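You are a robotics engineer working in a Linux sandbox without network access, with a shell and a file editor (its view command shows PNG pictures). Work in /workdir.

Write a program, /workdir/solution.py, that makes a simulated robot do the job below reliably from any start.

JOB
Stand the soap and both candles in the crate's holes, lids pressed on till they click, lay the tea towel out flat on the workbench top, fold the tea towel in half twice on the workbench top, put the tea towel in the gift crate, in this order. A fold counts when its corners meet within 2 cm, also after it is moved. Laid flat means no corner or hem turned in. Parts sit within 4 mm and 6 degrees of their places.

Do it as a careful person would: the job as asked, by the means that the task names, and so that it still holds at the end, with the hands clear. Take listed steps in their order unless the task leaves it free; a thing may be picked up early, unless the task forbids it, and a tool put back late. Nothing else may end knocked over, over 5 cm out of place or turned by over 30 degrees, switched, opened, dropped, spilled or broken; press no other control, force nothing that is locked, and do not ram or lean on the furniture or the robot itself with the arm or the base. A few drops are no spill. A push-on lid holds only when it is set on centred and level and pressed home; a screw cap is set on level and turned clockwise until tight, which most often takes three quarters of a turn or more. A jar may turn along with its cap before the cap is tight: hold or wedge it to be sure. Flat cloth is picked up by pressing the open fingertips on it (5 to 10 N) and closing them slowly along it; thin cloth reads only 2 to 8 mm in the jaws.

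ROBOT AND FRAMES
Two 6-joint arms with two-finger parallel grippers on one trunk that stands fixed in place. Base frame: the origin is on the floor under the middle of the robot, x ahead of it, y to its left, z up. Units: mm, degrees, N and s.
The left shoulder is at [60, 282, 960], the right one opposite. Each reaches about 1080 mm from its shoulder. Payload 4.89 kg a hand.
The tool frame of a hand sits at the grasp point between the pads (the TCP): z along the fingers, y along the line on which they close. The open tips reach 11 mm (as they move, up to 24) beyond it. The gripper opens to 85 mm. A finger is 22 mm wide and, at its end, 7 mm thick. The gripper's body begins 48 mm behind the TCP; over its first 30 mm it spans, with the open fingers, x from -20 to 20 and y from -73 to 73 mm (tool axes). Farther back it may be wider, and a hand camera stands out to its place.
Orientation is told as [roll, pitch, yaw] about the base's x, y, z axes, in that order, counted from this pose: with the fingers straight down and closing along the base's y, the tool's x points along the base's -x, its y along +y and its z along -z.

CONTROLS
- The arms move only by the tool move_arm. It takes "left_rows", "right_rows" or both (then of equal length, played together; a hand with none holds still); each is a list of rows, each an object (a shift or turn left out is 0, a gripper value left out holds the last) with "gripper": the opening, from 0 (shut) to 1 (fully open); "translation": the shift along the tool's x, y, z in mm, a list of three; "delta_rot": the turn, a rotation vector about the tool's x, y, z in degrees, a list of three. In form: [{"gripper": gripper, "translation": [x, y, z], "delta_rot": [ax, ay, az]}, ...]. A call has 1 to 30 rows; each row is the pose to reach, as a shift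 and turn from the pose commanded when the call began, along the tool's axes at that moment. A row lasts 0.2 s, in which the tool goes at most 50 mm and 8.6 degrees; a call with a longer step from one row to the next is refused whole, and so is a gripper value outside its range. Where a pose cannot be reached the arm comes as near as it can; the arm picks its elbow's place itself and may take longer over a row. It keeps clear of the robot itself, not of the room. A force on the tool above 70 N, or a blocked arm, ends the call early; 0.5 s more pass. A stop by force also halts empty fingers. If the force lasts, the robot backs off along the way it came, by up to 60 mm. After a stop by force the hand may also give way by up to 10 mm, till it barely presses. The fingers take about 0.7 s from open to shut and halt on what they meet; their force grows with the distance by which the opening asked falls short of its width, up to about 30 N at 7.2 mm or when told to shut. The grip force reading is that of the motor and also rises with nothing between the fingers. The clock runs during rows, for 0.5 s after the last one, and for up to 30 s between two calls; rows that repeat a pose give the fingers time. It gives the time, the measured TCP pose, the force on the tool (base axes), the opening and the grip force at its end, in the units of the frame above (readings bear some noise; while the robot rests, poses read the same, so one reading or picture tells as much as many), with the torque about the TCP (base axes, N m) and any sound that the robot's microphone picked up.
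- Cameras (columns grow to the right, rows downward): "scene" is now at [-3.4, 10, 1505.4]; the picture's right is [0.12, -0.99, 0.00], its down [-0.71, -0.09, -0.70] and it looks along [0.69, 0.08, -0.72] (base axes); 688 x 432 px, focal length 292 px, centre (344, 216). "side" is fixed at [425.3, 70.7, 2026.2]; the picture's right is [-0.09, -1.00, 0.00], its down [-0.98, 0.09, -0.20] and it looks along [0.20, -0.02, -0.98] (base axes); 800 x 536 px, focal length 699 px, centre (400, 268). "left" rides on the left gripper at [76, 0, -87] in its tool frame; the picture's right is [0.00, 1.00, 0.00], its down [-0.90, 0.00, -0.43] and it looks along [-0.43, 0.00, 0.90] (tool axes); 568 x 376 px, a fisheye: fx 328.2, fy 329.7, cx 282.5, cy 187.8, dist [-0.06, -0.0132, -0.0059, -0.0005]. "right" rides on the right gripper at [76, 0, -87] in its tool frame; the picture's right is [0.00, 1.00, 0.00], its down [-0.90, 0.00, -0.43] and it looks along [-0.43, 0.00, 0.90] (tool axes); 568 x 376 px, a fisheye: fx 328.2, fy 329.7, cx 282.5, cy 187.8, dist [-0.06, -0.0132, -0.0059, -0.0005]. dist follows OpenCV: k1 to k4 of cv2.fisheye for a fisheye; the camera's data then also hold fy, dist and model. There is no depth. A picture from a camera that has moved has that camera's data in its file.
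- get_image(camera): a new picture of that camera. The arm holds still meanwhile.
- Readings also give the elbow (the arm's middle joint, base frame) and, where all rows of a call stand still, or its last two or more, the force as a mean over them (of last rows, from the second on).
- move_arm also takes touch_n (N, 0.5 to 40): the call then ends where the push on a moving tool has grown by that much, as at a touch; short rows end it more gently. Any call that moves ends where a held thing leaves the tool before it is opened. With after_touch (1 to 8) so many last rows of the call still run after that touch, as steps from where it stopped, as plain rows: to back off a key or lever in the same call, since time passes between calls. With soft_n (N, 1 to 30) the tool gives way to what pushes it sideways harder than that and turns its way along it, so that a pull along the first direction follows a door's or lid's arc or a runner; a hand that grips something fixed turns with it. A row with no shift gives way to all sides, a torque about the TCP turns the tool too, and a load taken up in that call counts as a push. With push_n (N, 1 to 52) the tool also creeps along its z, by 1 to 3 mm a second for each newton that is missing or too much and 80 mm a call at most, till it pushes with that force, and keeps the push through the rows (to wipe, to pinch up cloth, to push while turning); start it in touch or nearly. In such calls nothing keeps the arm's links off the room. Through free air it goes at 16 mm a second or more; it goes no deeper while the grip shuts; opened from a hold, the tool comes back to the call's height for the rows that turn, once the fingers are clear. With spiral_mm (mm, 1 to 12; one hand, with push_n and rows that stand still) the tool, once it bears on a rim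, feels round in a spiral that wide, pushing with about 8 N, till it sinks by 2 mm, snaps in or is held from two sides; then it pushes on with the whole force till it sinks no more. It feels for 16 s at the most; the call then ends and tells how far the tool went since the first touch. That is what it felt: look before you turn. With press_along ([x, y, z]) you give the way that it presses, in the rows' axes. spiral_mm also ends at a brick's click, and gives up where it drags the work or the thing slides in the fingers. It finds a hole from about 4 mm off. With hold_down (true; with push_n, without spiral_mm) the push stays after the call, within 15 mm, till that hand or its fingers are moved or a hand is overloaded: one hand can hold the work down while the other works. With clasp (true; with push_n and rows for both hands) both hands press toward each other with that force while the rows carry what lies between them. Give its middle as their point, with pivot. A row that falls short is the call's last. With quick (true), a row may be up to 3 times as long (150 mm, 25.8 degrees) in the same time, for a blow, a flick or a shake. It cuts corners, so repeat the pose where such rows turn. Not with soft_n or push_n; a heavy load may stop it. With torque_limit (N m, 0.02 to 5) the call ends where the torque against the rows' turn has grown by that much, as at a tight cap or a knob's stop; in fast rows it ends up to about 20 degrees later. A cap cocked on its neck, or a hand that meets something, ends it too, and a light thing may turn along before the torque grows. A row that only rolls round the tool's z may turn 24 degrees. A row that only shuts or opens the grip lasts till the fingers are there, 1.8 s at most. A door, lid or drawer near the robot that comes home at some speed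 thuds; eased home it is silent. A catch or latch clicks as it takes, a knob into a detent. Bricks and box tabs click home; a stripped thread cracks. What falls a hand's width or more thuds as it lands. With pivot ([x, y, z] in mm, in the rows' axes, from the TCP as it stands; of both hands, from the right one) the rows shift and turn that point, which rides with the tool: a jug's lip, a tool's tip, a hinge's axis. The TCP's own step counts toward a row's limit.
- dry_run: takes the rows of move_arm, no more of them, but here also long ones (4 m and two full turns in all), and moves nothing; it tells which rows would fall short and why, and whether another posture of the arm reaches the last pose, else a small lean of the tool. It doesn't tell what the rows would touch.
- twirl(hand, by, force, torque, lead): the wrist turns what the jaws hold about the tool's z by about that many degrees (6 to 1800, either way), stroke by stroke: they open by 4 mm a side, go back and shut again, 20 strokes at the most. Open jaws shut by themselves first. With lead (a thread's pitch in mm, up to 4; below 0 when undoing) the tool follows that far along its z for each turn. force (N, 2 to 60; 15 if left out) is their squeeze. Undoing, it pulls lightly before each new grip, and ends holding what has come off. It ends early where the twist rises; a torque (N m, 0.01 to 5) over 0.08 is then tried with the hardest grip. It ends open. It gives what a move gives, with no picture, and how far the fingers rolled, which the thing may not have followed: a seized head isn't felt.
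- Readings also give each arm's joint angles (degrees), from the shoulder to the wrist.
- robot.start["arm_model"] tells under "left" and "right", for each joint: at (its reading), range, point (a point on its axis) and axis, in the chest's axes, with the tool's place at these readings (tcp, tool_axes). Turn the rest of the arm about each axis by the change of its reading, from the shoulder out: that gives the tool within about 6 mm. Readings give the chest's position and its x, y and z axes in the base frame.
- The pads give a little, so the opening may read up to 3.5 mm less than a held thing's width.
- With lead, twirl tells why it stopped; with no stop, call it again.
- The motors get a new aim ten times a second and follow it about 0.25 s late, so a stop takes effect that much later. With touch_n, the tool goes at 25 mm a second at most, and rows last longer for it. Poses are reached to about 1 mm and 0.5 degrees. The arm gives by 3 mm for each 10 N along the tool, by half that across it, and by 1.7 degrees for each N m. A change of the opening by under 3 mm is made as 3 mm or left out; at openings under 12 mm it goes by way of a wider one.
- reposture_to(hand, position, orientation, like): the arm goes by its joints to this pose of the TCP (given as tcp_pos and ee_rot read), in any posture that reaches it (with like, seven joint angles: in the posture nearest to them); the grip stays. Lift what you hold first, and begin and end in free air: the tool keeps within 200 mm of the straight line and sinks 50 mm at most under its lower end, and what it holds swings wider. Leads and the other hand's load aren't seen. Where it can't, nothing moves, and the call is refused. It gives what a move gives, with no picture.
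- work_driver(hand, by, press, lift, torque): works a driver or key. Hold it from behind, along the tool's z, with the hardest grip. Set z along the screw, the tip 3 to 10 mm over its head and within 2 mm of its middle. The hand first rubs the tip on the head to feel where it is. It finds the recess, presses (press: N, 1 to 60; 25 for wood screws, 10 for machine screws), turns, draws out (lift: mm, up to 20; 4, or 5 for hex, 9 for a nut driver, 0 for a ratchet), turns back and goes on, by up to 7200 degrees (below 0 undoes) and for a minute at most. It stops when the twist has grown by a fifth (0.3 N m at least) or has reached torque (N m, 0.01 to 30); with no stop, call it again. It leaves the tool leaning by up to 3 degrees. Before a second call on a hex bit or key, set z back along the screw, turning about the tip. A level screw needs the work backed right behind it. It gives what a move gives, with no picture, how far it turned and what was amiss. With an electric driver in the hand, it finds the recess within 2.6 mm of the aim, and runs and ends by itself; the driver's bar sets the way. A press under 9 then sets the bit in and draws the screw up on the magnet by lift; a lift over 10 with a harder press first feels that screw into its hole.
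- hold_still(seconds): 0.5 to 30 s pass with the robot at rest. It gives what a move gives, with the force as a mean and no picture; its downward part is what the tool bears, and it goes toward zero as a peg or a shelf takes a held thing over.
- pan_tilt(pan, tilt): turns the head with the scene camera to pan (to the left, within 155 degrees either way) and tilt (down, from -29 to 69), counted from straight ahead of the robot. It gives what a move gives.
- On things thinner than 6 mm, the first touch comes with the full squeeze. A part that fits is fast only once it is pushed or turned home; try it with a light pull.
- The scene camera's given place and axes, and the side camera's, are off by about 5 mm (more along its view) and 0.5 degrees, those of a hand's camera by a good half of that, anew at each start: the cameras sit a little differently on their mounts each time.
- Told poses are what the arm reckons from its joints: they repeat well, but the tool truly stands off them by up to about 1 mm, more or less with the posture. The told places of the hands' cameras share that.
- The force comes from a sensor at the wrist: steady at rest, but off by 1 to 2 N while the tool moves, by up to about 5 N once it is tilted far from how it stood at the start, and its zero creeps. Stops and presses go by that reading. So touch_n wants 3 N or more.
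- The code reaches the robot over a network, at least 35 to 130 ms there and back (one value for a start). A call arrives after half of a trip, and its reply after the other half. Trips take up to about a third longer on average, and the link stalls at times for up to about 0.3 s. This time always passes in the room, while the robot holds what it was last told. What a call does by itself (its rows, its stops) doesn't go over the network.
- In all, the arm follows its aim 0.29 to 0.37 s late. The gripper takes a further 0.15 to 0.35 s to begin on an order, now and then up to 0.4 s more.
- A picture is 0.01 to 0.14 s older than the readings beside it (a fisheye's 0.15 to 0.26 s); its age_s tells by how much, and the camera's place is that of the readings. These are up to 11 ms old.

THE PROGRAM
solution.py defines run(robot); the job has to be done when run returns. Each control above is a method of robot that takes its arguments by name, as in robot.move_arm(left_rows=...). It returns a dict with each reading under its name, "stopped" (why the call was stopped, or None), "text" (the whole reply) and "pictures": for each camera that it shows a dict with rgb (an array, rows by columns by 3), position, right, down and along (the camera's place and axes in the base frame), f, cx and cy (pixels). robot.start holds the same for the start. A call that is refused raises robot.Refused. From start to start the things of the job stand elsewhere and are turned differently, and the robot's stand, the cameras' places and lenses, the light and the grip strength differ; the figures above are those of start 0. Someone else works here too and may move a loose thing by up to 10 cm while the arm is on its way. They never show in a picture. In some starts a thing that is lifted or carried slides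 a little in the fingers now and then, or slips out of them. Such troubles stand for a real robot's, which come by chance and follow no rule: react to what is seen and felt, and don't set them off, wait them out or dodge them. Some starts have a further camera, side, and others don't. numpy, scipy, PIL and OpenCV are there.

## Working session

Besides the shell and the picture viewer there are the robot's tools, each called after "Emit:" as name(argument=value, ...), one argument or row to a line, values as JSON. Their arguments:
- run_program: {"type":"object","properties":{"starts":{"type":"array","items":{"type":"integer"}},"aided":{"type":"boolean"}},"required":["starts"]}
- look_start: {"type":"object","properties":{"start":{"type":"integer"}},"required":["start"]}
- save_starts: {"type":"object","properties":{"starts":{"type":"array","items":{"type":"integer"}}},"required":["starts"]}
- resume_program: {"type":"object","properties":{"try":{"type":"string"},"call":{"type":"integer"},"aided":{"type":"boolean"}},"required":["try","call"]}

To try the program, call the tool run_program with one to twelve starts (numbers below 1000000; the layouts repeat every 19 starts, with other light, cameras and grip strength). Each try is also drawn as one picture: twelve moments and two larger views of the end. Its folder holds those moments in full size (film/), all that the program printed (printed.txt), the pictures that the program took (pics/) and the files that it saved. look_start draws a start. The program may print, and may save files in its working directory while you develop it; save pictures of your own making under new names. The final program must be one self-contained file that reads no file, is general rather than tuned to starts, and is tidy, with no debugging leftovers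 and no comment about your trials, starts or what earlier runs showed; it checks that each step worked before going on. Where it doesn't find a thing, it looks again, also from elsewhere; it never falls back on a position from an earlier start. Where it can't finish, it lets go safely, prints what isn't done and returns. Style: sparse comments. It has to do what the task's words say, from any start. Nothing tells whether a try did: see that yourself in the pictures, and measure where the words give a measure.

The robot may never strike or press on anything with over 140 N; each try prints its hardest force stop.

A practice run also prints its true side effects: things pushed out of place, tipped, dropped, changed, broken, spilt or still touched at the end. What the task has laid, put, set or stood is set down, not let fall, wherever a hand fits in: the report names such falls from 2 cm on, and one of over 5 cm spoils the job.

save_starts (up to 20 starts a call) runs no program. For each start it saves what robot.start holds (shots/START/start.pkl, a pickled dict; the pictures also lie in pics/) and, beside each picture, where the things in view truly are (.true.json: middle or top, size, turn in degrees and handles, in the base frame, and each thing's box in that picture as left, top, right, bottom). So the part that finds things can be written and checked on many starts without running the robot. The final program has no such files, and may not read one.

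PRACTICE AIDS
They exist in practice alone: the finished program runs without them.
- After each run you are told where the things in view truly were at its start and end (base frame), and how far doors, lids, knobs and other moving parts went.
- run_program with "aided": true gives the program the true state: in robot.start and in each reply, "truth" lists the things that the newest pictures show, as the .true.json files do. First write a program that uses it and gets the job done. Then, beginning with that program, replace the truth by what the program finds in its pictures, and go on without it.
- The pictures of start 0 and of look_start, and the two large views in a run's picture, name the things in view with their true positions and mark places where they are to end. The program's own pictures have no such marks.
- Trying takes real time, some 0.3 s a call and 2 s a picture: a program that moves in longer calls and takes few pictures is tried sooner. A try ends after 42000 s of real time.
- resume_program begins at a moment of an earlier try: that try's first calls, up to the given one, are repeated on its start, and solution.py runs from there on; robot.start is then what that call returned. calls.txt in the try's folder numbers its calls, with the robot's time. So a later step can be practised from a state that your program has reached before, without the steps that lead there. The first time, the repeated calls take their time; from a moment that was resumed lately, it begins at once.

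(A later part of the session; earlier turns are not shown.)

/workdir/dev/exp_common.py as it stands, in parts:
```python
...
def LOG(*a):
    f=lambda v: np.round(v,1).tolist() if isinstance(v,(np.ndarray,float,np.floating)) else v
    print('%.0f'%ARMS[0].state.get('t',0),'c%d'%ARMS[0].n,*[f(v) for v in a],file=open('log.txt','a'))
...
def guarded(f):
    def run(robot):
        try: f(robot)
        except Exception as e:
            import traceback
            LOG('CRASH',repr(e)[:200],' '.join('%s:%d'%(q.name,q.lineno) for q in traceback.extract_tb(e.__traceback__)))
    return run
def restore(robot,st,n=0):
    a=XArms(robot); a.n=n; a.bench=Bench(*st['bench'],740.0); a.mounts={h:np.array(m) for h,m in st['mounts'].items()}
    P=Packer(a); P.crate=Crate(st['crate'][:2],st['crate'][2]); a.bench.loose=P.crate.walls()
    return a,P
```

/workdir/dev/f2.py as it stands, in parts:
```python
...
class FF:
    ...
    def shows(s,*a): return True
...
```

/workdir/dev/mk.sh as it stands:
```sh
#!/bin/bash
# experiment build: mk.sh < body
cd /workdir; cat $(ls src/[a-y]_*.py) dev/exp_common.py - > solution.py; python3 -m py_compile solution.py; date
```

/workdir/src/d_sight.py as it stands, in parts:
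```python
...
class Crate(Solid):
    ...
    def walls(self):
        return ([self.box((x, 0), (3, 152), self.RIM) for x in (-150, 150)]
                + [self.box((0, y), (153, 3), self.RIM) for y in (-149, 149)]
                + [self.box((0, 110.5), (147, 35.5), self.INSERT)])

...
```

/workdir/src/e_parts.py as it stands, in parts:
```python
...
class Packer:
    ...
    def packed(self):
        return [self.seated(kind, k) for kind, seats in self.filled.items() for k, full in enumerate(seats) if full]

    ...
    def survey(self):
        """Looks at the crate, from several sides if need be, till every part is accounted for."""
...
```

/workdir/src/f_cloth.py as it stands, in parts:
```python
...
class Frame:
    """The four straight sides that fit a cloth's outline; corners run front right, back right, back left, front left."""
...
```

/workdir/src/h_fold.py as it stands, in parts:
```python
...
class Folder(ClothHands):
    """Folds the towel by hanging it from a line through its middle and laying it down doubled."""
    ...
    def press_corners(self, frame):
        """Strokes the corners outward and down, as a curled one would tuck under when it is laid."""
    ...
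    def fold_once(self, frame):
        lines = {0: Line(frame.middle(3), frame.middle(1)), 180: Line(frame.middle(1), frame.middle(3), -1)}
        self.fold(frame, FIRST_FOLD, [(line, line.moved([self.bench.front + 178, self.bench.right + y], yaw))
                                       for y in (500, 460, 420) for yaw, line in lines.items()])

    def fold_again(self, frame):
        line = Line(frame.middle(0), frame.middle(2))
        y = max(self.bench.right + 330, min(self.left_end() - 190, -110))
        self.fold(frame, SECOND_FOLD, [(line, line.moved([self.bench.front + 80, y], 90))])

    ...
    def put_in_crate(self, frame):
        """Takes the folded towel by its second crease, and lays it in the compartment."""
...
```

```bash
cd /workdir; sed -n 24,112p src/g_towel.py
```

```text
        return self.cloth_in(self.arms.look(hand, at(xy, self.bench.top), away, yaw, spread, gap=0.0))

    def survey(self, *views):
        """Looks over the free part of the bench, and from other places if the towel is not seen."""
        front, right = self.bench.front, self.bench.right
        for hand, x, y, away in (*views, ("right", 176, self.left_end() - right - 290, 560), ("right", 176, 220, 480),
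                                 ("left", 176, 480, 520)):
            self.packer.park(OTHER[hand])
            cloth = self.see(hand, (front + x, right + y), away, spread=15)
            if cloth:
                TW(self.arms, "survey", hand)
                return cloth
        raise Trouble("the towel was not found")

    def check_holds(self):
        if any(self.arms.gap(hand) < 1.0 for hand in self.held):
            raise Trouble("the towel slipped out")

    def gather(self, hands, force):
        """Presses the open fingertips on the cloth and slowly shuts them."""
        arms = self.arms
        for _ in range(6):
            arms.call("move_arm", **{hand + "_rows": [{}] * 5 for hand in hands}, push_n=force)
            shares = [*np.linspace(1, 0, 2 + int(max(map(arms.gap, hands)) / 7))[1:], 0, 0]
            if not arms.fingers({hand: [share * arms.gap(hand) for share in shares] for hand in hands}, push_n=force):
                return
            LOG("cut", [arms.gap(hand) for hand in hands], arms.state["stopped"][:60])
        raise Trouble("the fingers did not get along the towel")

    def pinch_pose(self, hand, corner, widest):
        """The most upright pose that pinches a corner with both fingertips on the bench, its opening and its turn."""
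        options, pinches = [], corner.pinches()
        for k, (xy, way, width) in enumerate(pinches):
            askew = range(-widest, widest + 1, 15) if k == len(pinches) - 1 else (0,)
            for turn, flip, pitch in itertools.product(askew, (0, 180), (0, 10, -10, 20, -20, 30, -30, 40, -40)):
                r = tool(bearing(way) + turn + flip, pitch)
                options.append((50 * k + abs(turn) + 0.2 * flip + 0.7 * abs(pitch),
                                tips_on(at(xy, self.bench.top + 3), r, width), r, width, turn + flip))
        costs, p, r, widths, turns = map(np.array, zip(*sorted(options, key=lambda option: option[0])))
        room = np.minimum(*(self.arms.room(hand, p + lift * UP, r, self.arms.pose(OTHER[hand])) for lift in (-6, 60)))
        for k in np.flatnonzero(room > 12)[:6]:
            if self.arms.route({hand: (p[k] + 60 * UP, r[k])}) is not None:
                return p[k], r[k], widths[k], turns[k]
        return None

    def look_closer(self, hand, corner):
        """The corner as the hand sees it from right above; the same one, if that is no news."""
        cloth = self.cloth_in(self.arms.shot(hand))
        if cloth is None:
            return corner
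        seen = cloth.corner_near(corner.tip, 25)
        LOG("take", hand, corner.tip - [self.bench.front, self.bench.right], corner.true, seen.true, seen.tip - corner.tip)
        if dist(seen.tip, corner.tip) > 30:
            raise Trouble("the towel is not where it was")
        if not seen.true or seen.inward @ corner.inward < 0.5:
            return corner
        return corner if corner.true and dist(seen.tip, corner.tip) < 3 and seen.edge @ corner.edge > 0.98 else seen

    def take(self, hand, corner, widest=45):
        """Pinches up a corner; tells whether there is room for that."""
        arms = self.arms
        for attempt in range(4):
            pose = self.pinch_pose(hand, corner, widest)
            if pose is None:
                LOG("no pose", corner.tip - [self.bench.front, self.bench.right], corner.inward)
                return False
            p, r, width, turn = pose
            arms.travel({hand: (p + 60 * UP, r, width)}, settle=3)
            aimed, corner = corner, self.look_closer(hand, corner)
            if corner is not aimed and attempt < 2:
                continue
            arms.move({hand: (p + 6 * UP, r)}, step=15)
            self.gather([hand], 7 + attempt)
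            LOG("pinched", hand, width, turn, round(angle_between(r, stood_up(r))), arms.gap(hand))
            if arms.gap(hand) >= 1.0:
                self.held[hand] = turn
                return True
            arms.rise(hand, 50)
        raise Trouble("the towel could not be pinched")

    def touch_poses(self, strokes):
        """For each hand the most upright turn in which its shut fingers can wipe from one point to another."""
        options = sorted((abs(pitch) + abs(roll) + 0.05 * abs(yaw), yaw, pitch, roll) for yaw in range(-90, 91, 30)
                         for pitch in (0, 10, 20, 30) for roll in (0, -15, 15, -30, 30))
        r = np.array([tool(0, pitch, roll) @ turned(UP, -yaw) for _, yaw, pitch, roll in options])
        for inward in (0, 30, 60):
            paths = {hand: np.array([[tips_on(at(xy - [0, SIDE[hand] * inward], self.bench.top + z), each, 0.0) for each in r]
                                     for xy, z in ((start, 50), (start, 0), (end, 0), (end, 50))])
                     for hand, (start, end) in strokes.items()}
```

```bash
cd /workdir; cat src/e_parts.py
```

```text
# ---------------------------------------------------------------- the soap, the candles and their lids

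def finger_spheres(p, r, gap):
    return np.array([[*(p + r @ [x, side * (gap / 2 + radius), tip_reach(gap) - back]), radius]
                     for side in (-1, 1) for x in (-7, 0, 7) for back, radius in ((4, 4), (14, 6), (30, 9))])


class Grasp:
    """A way to hold a part, from where it stands to its seat."""

    def __init__(self, part, start, end, width):
        self.start, self.end, self.width = start, end, width
        self.inset = 5.0 if part.kind == "lid" else 9.0
        self.opening = min(FULL_GAP, width + 20)

    def pose(self, xy, top, r):
        return at(xy, top - self.inset) - (tip_reach(self.width) - self.inset) * r[:, 2], r


class Packer:
    """Finds the crate, and stands the parts in it."""

    HAND = "left"

    def __init__(self, arms):
        self.arms = arms
        self.crate, self.parts, self.shots, self.turning_spot = None, [], [], None
        self.filled = {"soap": [False], "candle": [False, False], "lid": [False, False]}
        self.clicked = [False, False]

    def park(self, hand):
        bench = self.arms.bench
        y = min(bench.right + 900, 600) if hand == "left" else min(bench.right + 190, -260)
        self.arms.travel({hand: ([bench.front - 70, y, bench.top + 320], tool())})

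    def find_room(self):
        arms = self.arms
        for pan, tilt in ((None, None), (8, 48), (-10, 55), (25, 55), (8, 38)):
            if pan is not None:
                arms.call("pan_tilt", pan=pan, tilt=tilt)
            shot = arms.shot("scene")
            arms.bench = find_bench(shot)
            self.crate = arms.bench and find_crate(shot, arms.bench)
            if self.crate:
                break
        else:
            raise Trouble("the workbench and the crate were not found")
        self.calibrate()
        bench = arms.bench
        for ahead, aside in ((90, 130), (60, 190), (130, 100)):
            shot = arms.look("right", [bench.front + ahead, bench.right + aside, bench.top], 330)
            exact = shot and find_bench(shot, bench)
            if exact:
                arms.bench = exact
                break
        self.turning_spot = np.array([bench.front + 180, self.crate.xy[1]])
        self.park("right")

    def calibrate(self):
        arms = self.arms
        for turn in (0, 25, -25):
            self.park("left")
            shots = [arms.look("right", at(self.crate.xy, Crate.INSERT), 340, 60 + turn / 2)]
            self.park("right")
            for yaw in (-100, 100, 0):
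                shots.append(arms.look("left", at(self.crate.xy, Crate.INSERT), 320, yaw + turn, 15))
            shots = [shot for shot in shots if shot]
            self.crate = find_crate(shots[-1], arms.bench) or self.crate
            found = calibrate(shots, self.crate)
            if found:
                arms.mounts, self.crate = found
                return
        raise Trouble("the cameras could not be made to agree on the crate")

    def see_crate(self, shot):
        crate = copy.copy(self.crate)
        if crate.snap(shot) < 150:
            crate = find_crate(shot, self.arms.bench, self.crate.yaw + np.arange(-40, 41, 2))
            if crate is None or crate.snap(shot) < 110:
                return False
        self.crate = crate
        return True

    def seated(self, kind, k):
        """The part as it stands in its place."""
        seat = self.crate.slot() if kind == "soap" else self.crate.holes()[k]
        return Part(kind, seat.xy, seat.yaw, Part.SEATS[kind])

    def packed(self):
        return [self.seated(kind, k) for kind, seats in self.filled.items() for k, full in enumerate(seats) if full]

    def check_seats(self, shot):
        """Notes which seats are filled; gives those that the picture tells of."""
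        told = set()
        for kind, k in (("soap", 0), ("lid", 0), ("lid", 1), ("candle", 0), ("candle", 1)):
            covered = kind == "candle" and self.filled[kind][k] and (self.seated("lid", k).showing(shot) or 0) > 0.3
            share = 1.0 if covered or kind == "candle" and self.filled["lid"][k] else self.seated(kind, k).showing(shot)
            if share is not None:
                self.filled[kind][k] = share > (0.4 if self.filled[kind][k] else 0.93)
                told.add((kind, k))
        self.clicked = [clicked and on for clicked, on in zip(self.clicked, self.filled["lid"])]
        return told

    def without_packed(self, shot, *kinds):
        for part in self.packed():
            if part.kind in kinds:
                shot.hide(part.hull(Crate.INSERT))
        return shot

    def survey(self):
        """Looks at the crate, from several sides if need be, till every part is accounted for."""
        arms, self.parts, self.shots, told = self.arms, [], [], set()
        for yaw, away in ((0, 320), (-80, 330), (80, 330), (0, 420), (-130, 400), (130, 400)):
            shot = arms.look(self.HAND, at(self.crate.xy, Crate.INSERT), away, yaw)
            if shot is None or not self.see_crate(shot):
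                continue
            told |= self.check_seats(shot)
            self.shots.append(self.without_packed(shot, *self.filled))
            self.parts += [new for new in find_parts(shot, arms.bench, self.crate)
                           if all(old.kind != new.kind or dist(old.xy, new.xy) > 15 for old in self.parts)]
            arms.bench.loose = self.crate.walls() + self.packed() + self.parts
            missing = [seats.count(False) - sum(part.kind == kind for part in self.parts)
                       for kind, seats in self.filled.items()]
            LOG("survey", missing, len(told))
            if not any(missing) and (self.parts or len(told) == 5):
                return
            if min(missing) < 0:
                self.parts = []

    def next_move(self, doubtful):
        for kind, seats in self.filled.items():
            moves = [(part, k) for part in self.parts if part.kind == kind for k, full in enumerate(seats)
                     if not full and (kind != "lid" or self.filled["candle"][k])]
            if moves and kind not in doubtful:
                return min(moves, key=lambda move: dist(move[0].xy, self.seated(kind, move[1]).xy))
        return None

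    def undone(self):
        return ([f"a {kind} is not in its place" for kind, seats in self.filled.items() if not all(seats)]
                or ["a lid has not clicked"] * (not all(self.clicked)))

    def pack(self):
        """Puts in the parts that stand ready; then it sees to those that gave trouble or lie about."""
        pressed, doubtful = [0, 0], set()
        for _ in range(26):
            self.survey()
            move = self.next_move(doubtful)
            slack = [k for k in (0, 1) if self.filled["lid"][k] and not self.clicked[k] and pressed[k] < 5]
            missing = [kind for kind, seats in self.filled.items() if not all(seats)]
            try:
                if move:
                    doubtful.add(move[0].kind)
                    self.transfer(*move)
                    doubtful.remove(move[0].kind)
                elif slack:
                    k = slack[0]
                    pressed[k] += 1
                    if pressed[k] % 2:
                        self.press_lid(k)
                    else:
                        self.filled["lid"][k] = False
                        self.arms.bench.loose = self.crate.walls() + self.packed()
                        self.stand_up("lid", [at(self.crate.holes()[k].xy, self.seated("lid", k).top)])
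                elif missing:
                    doubtful.discard(missing[0])
                    self.stand_up(missing[0], self.spots_of(missing[0]))
                else:
                    return
            except Trouble:
                self.let_go()

    def spots_of(self, kind):
        """Where the last pictures show the colour of a kind of part, in and about the crate."""
        spots = []
        for shot in self.shots:
            for pixels in patches(shot, kind):
                spot = shot.on_level(pixels.mean(0), Crate.INSERT)
                if self.crate.beside(spot) < 120 and spot[0] < self.arms.bench.ledge and all(dist(spot, s) > 40 for s in spots):
                    spots.append(spot)
        return sorted(spots, key=self.crate.beside)[:3]

    def find_fallen(self, kind, spots):
        """Of the parts at these spots the one that leans most."""
        found = []
        for spot in spots:
            shots = [self.arms.look(self.HAND, spot, 260, side=side) for side in ((0, -0.6, 1), (-0.7, 0, 1), (0, 0.6, 1))]
            with contextlib.suppress(Trouble):
                found.append(Fallen(kind, spot, [self.without_packed(shot, kind) for shot in shots if shot], self.crate))
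                LOG("fallen", kind, found[-1].middle, 10 * found[-1].axes[:, 2], found[-1].miss)
        if not found:
            raise Trouble(f"the {kind} was not found")
        return min(found, key=lambda fallen: fallen.axes[2, 2])

    def righting(self, fallen, soap):
        """A slanted grip across a fallen part, and the same hand with the part stood up on the compartment's floor."""
        def fit(p, r, gap):
            balls = finger_spheres(p, r, gap)
            fingers = min((solid.gap(balls[:, :3]) - balls[:, 3]).min() for solid in (*solids, *floors))
            return fingers > 0.5 and min(arms.clearance({self.HAND: (p - back * r[:, 2], r)}) for back in (0, 60)) > 3

        arms, up, room = self.arms, fallen.axes[:, 2], self.crate.compartment()
        solids = arms.bench.loose
        floors = [self.crate.box((0, 0), (153, 152), Crate.FLOOR), self.crate.box((0, 0), (999, 999), BENCH_TOP)]
        lean = math.degrees(math.acos(np.clip(up[2], -1, 1)))
        hinge = unit(np.cross(up, UP))
        lines = fallen.axes.T[:2] if soap else [turned(up, turn) @ hinge for turn in range(0, 180, 30)]
        grips = []
        for line, way, slant, deep in itertools.product(lines, (1, -1), range(-60, 61, 10), (10, 6, 2)):
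            width, z = np.ptp(fallen.shape @ fallen.axes.T @ line), turned(line, slant) @ unit(line * line[2] - UP)
            r = np.column_stack([np.cross(way * line, z), way * line, z])
            p = fallen.middle + (deep - tip_reach(width)) * z
            if abs(line[2]) < 0.6 and fit(p, r, min(FULL_GAP, width + 16)):
                grips.append((p, r, width, 10 - deep))
        spots = [room.place(local) for local in itertools.product((0, -70, 70), (0, -40, 40))]
        spots = [xy for xy in spots if min(solid.beside(xy) for solid in solids) > 55]
        for by in (min(lean, 120), min(lean, 90), lean / 2, 0):
            tip = turned(hinge, by)
            height = Crate.FLOOR - (fallen.shape @ (tip @ fallen.axes)[2]).min()
            for p, r, width, _ in sorted(grips, key=lambda grip: max(grip[1][2, 2], (tip @ grip[1])[2, 2]) + grip[3] / 50)[:24]:
                for yaw, xy in itertools.product(sorted(range(-150, 181, 30), key=abs), spots):
                    turn = turned(UP, yaw) @ tip
                    end = at(xy, height) + turn @ (p - fallen.middle), turn @ r
                    if fit(*end, min(FULL_GAP, width + 12)) and self.swing_over((p, r), end):
                        return (p, r), end, width
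        raise Trouble("there is no room to stand a part up")

    def swing_over(self, start, end):
        """Waypoints from one low pose to another, if they are clear."""
        way = [{self.HAND: (at(p, z), r)} for (p, r), z in ((start, Crate.RIM + 85), (end, Crate.RIM + 85), (end, end[0][2] + 12))]
        return way if min(map(self.arms.clearance, self.arms.plan(way, start={self.HAND: start}))) > 3 else None

    def stand_up(self, kind, spots):
        arms, hand = self.arms, self.HAND
        fallen = self.find_fallen(kind, spots)
        same = [part for part in self.parts if part.kind == kind and dist(part.xy, fallen.middle[:2]) < 30]
        if same and fallen.axes[2, 2] > 0.98:
            return
        arms.bench.loose = [solid for solid in arms.bench.loose if solid not in same]
        (p, r), end, width = self.righting(fallen, kind == "soap")
        LOG("right", width, 10 * r[:, 2], 10 * end[1][:, 2], end[0])
        arms.travel({hand: (p - 60 * r[:, 2], r, min(FULL_GAP, width + 16))}, settle=3)
        if arms.move({hand: (p, r)}, step=5, touch_n=6) and dist(arms.pos(hand), p) > 4:
            raise Trouble(f"something is in the way of the {kind}")
        arms.fingers({hand: [max(0.0, width - 12)] * 3})
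        if abs(arms.gap(hand) - width) > 9 or arms.move(*self.swing_over((p, r), end), step=18, swing=6, settle=3):
            raise Trouble(f"the {kind} was missed")
        arms.lower(hand, 16, 6, 2.5)
        LOG("down", arms.gap(hand), arms.pos(hand) - end[0], arms.force(hand))
        arms.fingers({hand: [arms.gap(hand) + 14] * 2})
        arms.move({hand: (arms.pos(hand) - 60 * end[1][:, 2], end[1])}, step=15)

    def let_go(self):
        arms, hand = self.arms, self.HAND
        if 15 < arms.gap(hand) < 75 and arms.state[hand + "_grip_force"] > 12:
            arms.lower(hand, arms.pos(hand)[2] - BENCH_TOP - 24, 5)
            arms.fingers({hand: [arms.gap(hand) + 14] * 2})
        arms.rise(hand, max(10.0, BENCH_TOP + 125 - arms.pos(hand)[2]))

    def room_for(self, p, r, gap, without):
        """Clearance of the arm, and of the fingers, with the hand low over the crate."""
        arm = min(self.arms.clearance({self.HAND: (p + lift * UP, r)}) for lift in (0, 25, 55))
        balls = finger_spheres(p, r, gap)
        return arm, min((solid.gap(balls[:, :3]) - balls[:, 3]).min()
                        for solid in self.arms.bench.loose if solid not in without)

    def choose_grasp(self, part, seat):
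        if part.kind == "soap":
            turns = [wrap(seat.yaw - part.yaw, 180) + half for half in (0, 180)]
            options = [(part.yaw + quarter, turn, 70.0 if quarter % 180 else 25.0)
                       for quarter in (0, 90, 180, 270) for turn in turns]
        else:
            options = [(yaw, turn, 2 * part.radius) for yaw in range(-165, 181, 15)
                       for turn in (0, -30, 30, -60, 60, -90, 90)]
        without = [solid for solid in self.arms.bench.loose if min(dist(solid.xy, p.xy) for p in (part, seat)) < 5
                   and isinstance(solid, Part)]
        best = (np.inf, None)
        for pitch in (0, 10, 20, 30):
            for yaw, turn, width in options:
                cost = pitch + 0.05 * abs(wrap(yaw)) + 0.1 * abs(turn) + 12 * (width == 70)
                if cost >= best[0]:
                    continue
                grasp = Grasp(part, tool(yaw, pitch), tool(yaw + turn, pitch), width)
                arm, fingers = np.min([
                    self.room_for(*grasp.pose(part.xy, part.top, grasp.start), grasp.opening, without),
                    self.room_for(*grasp.pose(seat.xy, seat.top, grasp.end), width + 12, without)], axis=0)
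                cost += 3 * max(0, 12 - arm) + 4 * max(0, 6 - fingers)
                if arm > 3 and fingers > 1.5 and cost < best[0]:
                    best = (cost, grasp)
        if best[1] is None:
            raise Trouble(f"there is no room to take the {part.kind}")
        return best[1]

    def pick(self, part, grasp):
        arms, hand = self.arms, self.HAND
        p, r = grasp.pose(part.xy, part.top, grasp.start)
        arms.travel({hand: (p + 55 * UP, r, grasp.opening)}, settle=3)
        seen = copy.copy(part)
        if seen.snap(arms.shot(hand), (5, 3, 2)) < 0.3 or dist(seen.xy, part.xy) > 5:
            raise Trouble(f"the {part.kind} is not where it was")
        part.xy = (part.xy + seen.xy) / 2
        p, r = grasp.pose(part.xy, part.top, grasp.start)
        if arms.move({hand: (p + 30 * UP, r)}, {hand: (p, r)}, step=5, touch_n=6):
            raise Trouble(f"something is in the way of the {part.kind}")
        arms.fingers({hand: [max(0.0, grasp.width - 12)] * 3})
        if abs(arms.gap(hand) - grasp.width) > 4:
            arms.fingers({hand: [grasp.opening] * 2})
            raise Trouble(f"the {part.kind} was missed")

    def carry(self, part, grasp, goal, r, stop):
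        """Takes the held part low over everything on its way, to stop that far above where it is to stand."""
        arms, hand = self.arms, self.HAND
        p0, r0 = arms.pose(hand)
        p1 = grasp.pose(goal.xy, goal.top, r)[0]
        way = np.linspace(p0[:2], p1[:2], 30)
        reach = part.radius + np.linalg.norm(part.half) + 12
        clear = max([Crate.INSERT] + [solid.top for solid in arms.bench.loose if solid is not part
                                      and solid.beside(way).min() < reach]) + 12
        z = max(p1[2] + max(stop, clear - (goal.top - goal.height)), p0[2])
        arms.move({hand: (at(p0, z), r0)}, {hand: (at(p1, z), r)}, {hand: (p1 + stop * UP, r)},
                  step=18, swing=6, settle=3)
        if abs(arms.gap(hand) - grasp.width) > 4:
            raise Trouble(f"the {part.kind} slipped out")

    def transfer(self, part, k):
        arms, hand, lid = self.arms, self.HAND, part.kind == "lid"
        depth = 7.0 if lid else Crate.INSERT - Crate.FLOOR
        grasp = self.choose_grasp(part, self.seated(part.kind, k))
        self.pick(part, grasp)
        home, yaw, clicks = self.crate.local(part.xy), self.crate.yaw, arms.clicks
        for _ in range(2):
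            r = turned(UP, self.crate.yaw - yaw) @ grasp.end
            self.carry(part, grasp, self.seated(part.kind, k), r, depth + 10)
            aim = self.aim(part, grasp, k, depth + 10)
            if aim is not None:
                break
            arms.rise(hand, 90)
            arms.call("hold_still", seconds=0.5)
            self.see_crate(arms.shot(hand))
        if aim is None or not self.insert(*grasp.pose(aim, self.seated(part.kind, k).top, r), depth):
            back = copy.copy(part)
            back.xy = self.crate.place(home) if self.crate.beside(self.crate.place(home)) < 0 else part.xy
            self.carry(part, grasp, back, turned(UP, self.crate.yaw - yaw) @ grasp.start, 16)
            raise Trouble(f"the {part.kind} did not go in")
        arms.fingers({hand: [grasp.width + 12] * 2})
        arms.rise(hand, 40)
        self.filled[part.kind][k] = True
        arms.bench.loose = self.crate.walls() + self.packed() + [p for p in self.parts if p is not part]
        if lid:
            self.clicked[k] = arms.clicks > clicks
            self.press_lid(k)

    def aim(self, part, grasp, k, above):
        """The seat's middle after a look from right above it, or None if the crate is not where it was."""
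        shot, seat = self.arms.shot(self.HAND), self.seated(part.kind, k)
        held = Part(part.kind, seat.xy, seat.yaw, Part.SEATS[part.kind] + above)
        for solid in (held, *self.packed(), *[p for p in self.parts if p is not part]):
            shot.hide(solid.hull())
        crate = copy.copy(self.crate)
        agreeing = crate.snap(shot, (3, 2))
        seen = crate.place(self.crate.local(seat.xy))
        LOG("aim", part.kind, agreeing, seen - seat.xy, crate.yaw - self.crate.yaw)
        if agreeing < 22:
            return None
        return (seat.xy + seen) / 2 if agreeing > 45 else seat.xy

    def insert(self, p, r, depth):
        arms, hand = self.arms, self.HAND

        def short():
            return arms.pos(hand)[2] - p[2]

        arms.move({hand: (p + (depth + 5) * UP, r)}, {hand: (p - 4 * UP, r)}, step=2.5, touch_n=5)
        LOG("touch", short())
        if short() > 1.5:
            arms.press(hand, 9)
            LOG("press", short())
        if 3 < short() < depth - 6:
            arms.press(hand, 14, 8, soft_n=3)
            LOG("soft", short())
        if max(3, depth - 6) < short() < depth + 9:
            arms.press(hand, 11, 3, spiral_mm=3.5)
            LOG("spiral", short())
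        return short() < max(5, depth - 8)

    def press_lid(self, k):
        arms, hand = self.arms, self.HAND
        now = bearing(arms.rot(hand)[:2, 1]) - 90
        for pitch, yaw in ((pitch, yaw) for pitch in (0, 10, 20, 30) for yaw in (now, 0, -30, 30, -60, 60)):
            r = tool(yaw, pitch)
            p = tips_on(at(self.crate.holes()[k].xy, self.seated("lid", k).top), r, 0.0)
            if min(arms.clearance({hand: (p + lift * UP, r)}) for lift in (-3, 25)) > 6:
                break
        else:
            raise Trouble("there is no room to press a lid")
        arms.travel({hand: (p + 22 * UP, r, 0.0)}, settle=3)
        clicks = arms.clicks
        if not arms.lower(hand, 27, 5):
            raise Trouble("no lid was felt on the candle")
        LOG("lid top", arms.pos(hand)[2] - p[2])
        for force in (26, 40, 52):
            arms.press(hand, force, 9)
            LOG("lid", force, arms.pos(hand)[2] - p[2], arms.state.get("heard"))
            if self.clicked[k] or arms.clicks > clicks:
                self.clicked[k] = True
                break
        arms.rise(hand, 40)

    def look_at_crate(self):
        for yaw, away in ((0, 330), (-60, 400), (60, 400)):
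            shot = self.arms.look(self.HAND, at(self.crate.xy, Crate.INSERT), away, yaw)
            if shot is not None and self.see_crate(shot):
                self.arms.bench.loose = self.crate.walls() + self.packed()
                return shot
        raise Trouble("the crate was not seen")

    def left_limit(self):
        """How far to the left of the crate the bench is bare."""
        bench, start = self.arms.bench, self.crate.rim()[0][:, 1].max() + 10
        shot = self.arms.look(self.HAND, [bench.front + 180, min(start + 60, bench.left - 230), bench.top], 360, 0, gap=0)
        if shot is None or start > bench.left - 60:
            return start
        view = TopView(shot, (bench.front + 15, start), (bench.front + 350, bench.left - 20), bench.top + 10, 2.0)
        r, g, b = np.moveaxis(view.logs(3.0), -1, 0)
        red, yellow = (v - np.median(v[:, :15][view.seen[:, :15]]) for v in (r - g, g - b))
        taken = opened(view.seen & (abs(red - 0.75 * yellow) > 0.13), 3)
        return view.y[taken].min() if taken.any() else bench.left - 60

    def make_room(self, width):
        """Slides the crate aside till that much of the bench is free to the right of it, and sets it square."""
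        bench, crate = self.arms.bench, self.crate
        yaw = -90.0 if abs(wrap(crate.yaw + 90)) < 105 else 90.0
        if abs(wrap(crate.yaw - yaw)) < 10 and crate.rim()[0][:, 1].min() > bench.right + width - 15:
            return
        limit = self.left_limit() - 18
        y = min(limit - 153, max(crate.xy[1], bench.right + width + 153))
        self.turning_spot = np.array([bench.front + 180, min(y, limit - 218)])
        LOG("room", limit - bench.right, y - crate.xy[1], wrap(yaw - crate.yaw))
        self.slide_crate(Crate((min(crate.xy[0], bench.front + 200), y), yaw), 14)

    def slide_crate(self, goal, within):
        arms, hand = self.arms, self.HAND
        for _ in range(4):
            self.look_at_crate()
            crate, turn = self.crate, wrap(goal.yaw - self.crate.yaw)
            LOG("slide", goal.xy - crate.xy, turn)
            if dist(crate.xy, goal.xy) + 2.5 * abs(turn) < within:
                return
            pivot = self.turning_spot if abs(turn) > 20 else min(crate.xy, goal.xy, key=lambda xy: xy[1])
            turns = np.linspace(0, turn, 2 + int(abs(turn) / 12))
            stages = [crate, *(Crate(pivot, crate.yaw + by) for by in turns), Crate(goal.xy, crate.yaw + turn)]
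            arms.bench.loose = []
            holds = []
            for spot, along in (((150, -20), 90), ((-150, -20), 90), ((0, -149), 0), ((90, -149), 0), ((-90, -149), 0),
                                ((150, -100), 90), ((-150, -100), 90)):
                for flip in (0, 180):
                    path = [{hand: (at(c.place(spot), BENCH_TOP + 38), tool(c.yaw + along + flip))} for c in stages]
                    room = min(map(arms.clearance, path[:1] + arms.plan(path[1:], start=path[0])))
                    lever = abs(normal(unit(goal.xy - crate.xy)) @ (crate.place(spot) - crate.xy))
                    if room > 10 and abs(arms.swing_and_spin(hand, *path[0][hand], *path[-1][hand])[1]) < 130:
                        holds.append((lever + 0.2 * abs(wrap(crate.yaw + along + flip)), len(holds), path))
            if not holds:
                raise Trouble("the crate cannot be taken hold of")
            path = min(holds)[2]
            p, r = path[0][hand]
            arms.travel({hand: (p + 60 * UP, r, 30.0)})
            if not arms.move({hand: (p + 24 * UP, r)}, path[0], step=5, touch_n=6):
                arms.fingers({hand: [0.0] * 3})
                if 2.5 < arms.gap(hand) < 10:
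                    arms.move(*path[1:], step=8, swing=2.5, settle=2)
                    yaw = crate.yaw + wrap(bearing(arms.rot(hand)[:, 1]) - bearing(r[:, 1]))
                    self.crate = Crate(Crate(arms.pos(hand)[:2], yaw).place(-crate.local(p)), yaw)
                    LOG("slid", arms.force(hand), arms.gap(hand))
                arms.fingers({hand: [26.0] * 2})
            arms.rise(hand, 70)
        self.look_at_crate()
```

```bash
cd /workdir; cat > /tmp/body.py <<'EOF'
ST={'bench':(466.5,-527.0),'crate':[669.9,263.5,268.5],'mounts':{'left':[-0.43,-3.2,1.82,0.07,0.18,0.11],'right':[1.92,1.36,5.42,-0.02,0.01,0.02]}}
def main(robot):
    a,P=restore(robot,ST,517)
    for k in P.filled: P.filled[k]=[True]*len(P.filled[k])
    a.bench.loose=P.crate.walls()+P.packed()
    F=Folder(a,P)
    fr=Frame(F.survey()); LOG(fr.shows(0))
    F.press_corners(fr)
    fr=Frame(F.survey()); LOG(fr.shows(0))
    F.fold_once(fr)
    fr=Frame(F.survey()); LOG(fr.shows(1))
    F.fold_again(fr)
    fr=Frame(F.survey(("right",150,330,400))); LOG(fr.shows(2))
    F.put_in_crate(fr)
run=guarded(main)
EOF
bash dev/mk.sh < /tmp/body.py; sed -n 505,520p runs/032_start17/calls.txt | cut -c1-150; grep -n "c51[0-9]" runs/032_start17/log.txt | cut -c1-200
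```

```text
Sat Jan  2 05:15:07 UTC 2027
505 1149.7 s move_arm
506 1153.7 s move_arm
507 1153.8 s get_image
508 1154.0 s get_image
509 1158.2 s move_arm
510 1159.6 s move_arm
511 1161.2 s move_arm
512 1162.4 s move_arm
513 1163.7 s move_arm
514 1167.1 s move_arm
515 1171.2 s move_arm
516 1171.2 s get_image
517 1171.5 s get_image
518 1173.4 s move_arm
519 1176.3 s move_arm
520 1180.4 s move_arm
165:1162 c512 wiped [[0.7, -0.9, 0.8], [-1.1, -0.2, 2.5]] [[0.0, -3.0, 5.0], [-1.0, 3.0, 4.0]]
166:1171 c517 TW survey [[344, 105, 1], [334, 571, 19], [18, 573, 1], [22, 107, 1]] 1.0 19.0
167:1171 c517 frame [19.3, 100.4] [326.3, 477.6, 329.3, 477.1] skew 0.3 stray 4.8 blunt 7.4
168:1176 c519 line -179 (0, 180) (-10, 10) (36, 35, (-10, 20))
```

Emit:
resume_program(
  try="032_start17",
  call=517,
  aided=true,
)

```text
start 17: the program ran to its end; ended at 1321 s after 67 calls; force stops 0; side effects: none; picture: runs/048_start17/film.png
truly, at the start (base frame, mm): green potted candle middle [629.0, 197.0, 770.0], turned -48.0 degrees; green potted candle middle [753.0, 60.0, 770.0], turned -48.0 degrees; purple soap bar middle [671.0, 111.0, 770.0], turned -40.0 degrees; wooden candle lid middle [572.0, 116.0, 756.0], turned -48.0 degrees; wooden candle lid middle [666.0, 12.0, 756.0], turned -48.0 degrees; tea towel middle [715.0, -431.0, 765.0], its own corners [[697.0, -460.0, 741.0], [823.0, -387.0, 741.0], [679.0, -371.0, 772.0], [578.0, -487.0, 741.0]], 17% lying open; workbench top top [698.0, 60.0, 740.0], turned -90.0 degrees; gift crate top [656.0, 97.0, 746.0], turned -48.0 degrees; candle pyramid leaflet middle [901.0, 280.0, 991.0], turned -90.0 degrees; gift crate middle [682.0, 121.0, 756.0], turned -48.0 degrees; ribbon rack leaflet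 middle [901.0, -160.0, 991.0], turned -90.0 degrees; yellow baby t-shirt middle [728.0, 550.0, 763.0], its own corners (two of the hem, then the upper outer ends) [[784.0, 501.0, 775.0], [632.0, 500.0, 742.0], [714.0, 646.0, 741.0], [803.0, 518.0, 767.0]], the middle of its top edge [795.0, 505.0, 742.0], 25% lying open
truly, at the end (base frame, mm): green potted candle middle [785.0, 357.0, 770.0], turned -91.0 degrees; green potted candle middle [781.0, 163.0, 770.0], turned -91.0 degrees; purple soap bar middle [783.0, 260.0, 770.0], turned -91.0 degrees; wooden candle lid middle [785.0, 357.0, 797.0], turned -91.0 degrees; wooden candle lid middle [781.0, 163.0, 798.0], turned -90.0 degrees; tea towel middle [518.0, -111.0, 744.0], its own corners [[593.0, -224.0, 750.0], [596.0, -223.0, 741.0], [614.0, -210.0, 741.0], [566.0, -218.0, 751.0]], 25% lying open; workbench top top [698.0, 60.0, 740.0], turned -90.0 degrees; gift crate top [637.0, 264.0, 746.0], turned -91.0 degrees; ribbon rack leaflet middle [901.0, -160.0, 991.0], turned -90.0 degrees; gift crate middle [672.0, 263.0, 756.0], turned -91.0 degrees
```

```bash
cd /workdir; cut -c1-200 runs/048_start17/log.txt; ls runs/048_start17
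```

```text
1174 c521 TW survey [[344, 105, 1], [334, 571, 19], [18, 573, 1], [22, 107, 1]] 1.0 19.0
1174 c521 frame [19.1, 100.5] [325.9, 477.2, 329.0, 476.9] skew 0.6 stray 5.3 blunt 7.3
1174 c521 True
1184 c526 TW pressed [[344, 105, 1], [334, 571, 19], [18, 573, 1], [22, 105, 1]] 1.0 19.0
1194 c531 TW pressed [[346, 104, 1], [336, 573, 18], [18, 573, 1], [22, 105, 1]] 1.0 18.0
1201 c535 TW survey [[346, 104, 1], [336, 573, 18], [18, 573, 1], [22, 105, 1]] 1.0 18.0
1201 c535 frame [18.9, 100.9] [326.8, 477.8, 328.7, 476.7] skew 0.5 stray 3.6 blunt 5.8
1201 c535 True
1201 c535 line -179 (0, 180) (-10, 10) (36, 35, (-10, 20))
1212 c540 edges 1246 1.0
1225 c544 TW pinch [[350, 124, 1], [338, 554, 19], [18, 555, 2], [26, 124, 1]] 0.9 19.0
1234 c547 TW hung [[340, 151, 26], [324, 194, 26], [30, 167, 20], [26, 161, 30]] 0.1 255.0
1234 c547 [2.2, 2.5]
1243 c550 TW down [[342, 257, 2], [340, 257, 1], [14, 259, 1], [20, 257, 4]] 0.5 25.0
1255 c556 TW survey [[342, 257, 2], [340, 257, 1], [14, 259, 1], [20, 257, 4]] 0.5 13.0
1255 c556 frame [11.5, 254.5] [332.0, 237.5, 330.9, 239.8] skew 3.4 stray 4.7 blunt 6.1
1255 c556 True
1255 c556 line 91 (0, 0) (0, 0) (0, 35, (0, 0))
1262 c561 edges 866 1.0
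1276 c565 TW pinch [[312, 257, 2], [312, 257, 1], [46, 258, 1], [56, 257, 5]] 0.4 32.0
1282 c567 TW hung [[300, 298, 33], [288, 300, 29], [284, 311, 7], [288, 303, 30]] 0.1 187.0
1282 c567 [7.6, 3.6]
1288 c569 TW down [[232, 299, 9], [234, 298, 2], [252, 311, 1], [204, 305, 11]] 0.2 35.0
1302 c575 TW survey [[232, 299, 9], [236, 299, 1], [252, 311, 1], [204, 305, 11]] 0.3 27.0
1302 c575 frame [73.6, 298.0] [178.7, 243.5, 154.3, 237.3] skew 5.0 stray 9.8 blunt 12.1
1302 c575 True
1314 c579 wiped [[0.8, -0.8, 2.6], [0.3, -0.1, 4.4]] [[2.0, 0.0, 4.0], [1.0, -0.0, 5.0]]
1321 c584 TW survey [[126, 303, 10], [130, 304, 1], [148, 317, 1], [100, 309, 11]] 0.2 21.0
1321 c584 edge [1.7, -12.4] 96.5 8.3
1321 c584 TROUBLE the towel did not slide to the edge
1321 c584 CRASH Trouble('the towel did not slide to the edge') run:2305 main:2327 put_in_crate:2217 draw_to_edge:2211
calls.txt
film
film.png
log.txt
pics
printed.txt
shot520.pkl
shot534.pkl
shot539.pkl
shot540.pkl
shot555.pkl
shot560.pkl
shot561.pkl
shot574.pkl
shot583.pkl
solution.py
v521_survey.jpg
v526_pressed.jpg
v531_pressed.jpg
v535_survey.jpg
v544_pinch.jpg
v547_hung.jpg
v550_down.jpg
v556_survey.jpg
v565_pinch.jpg
v567_hung.jpg
v569_down.jpg
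v575_survey.jpg
v584_survey.jpg
```

```bash
cd /workdir/runs/048_start17; python3 - <<'EOF'
import cv2,numpy as np
n=['v535_survey','v556_survey','v565_pinch','v567_hung','v569_down','v575_survey']
im=[cv2.resize(cv2.imread(x+'.jpg'),(640,424)) for x in n]
cv2.imwrite('/workdir/viz/m.png',np.vstack([np.hstack(im[:3]),np.hstack(im[3:])]))
EOF
```

```text
(no output)
```

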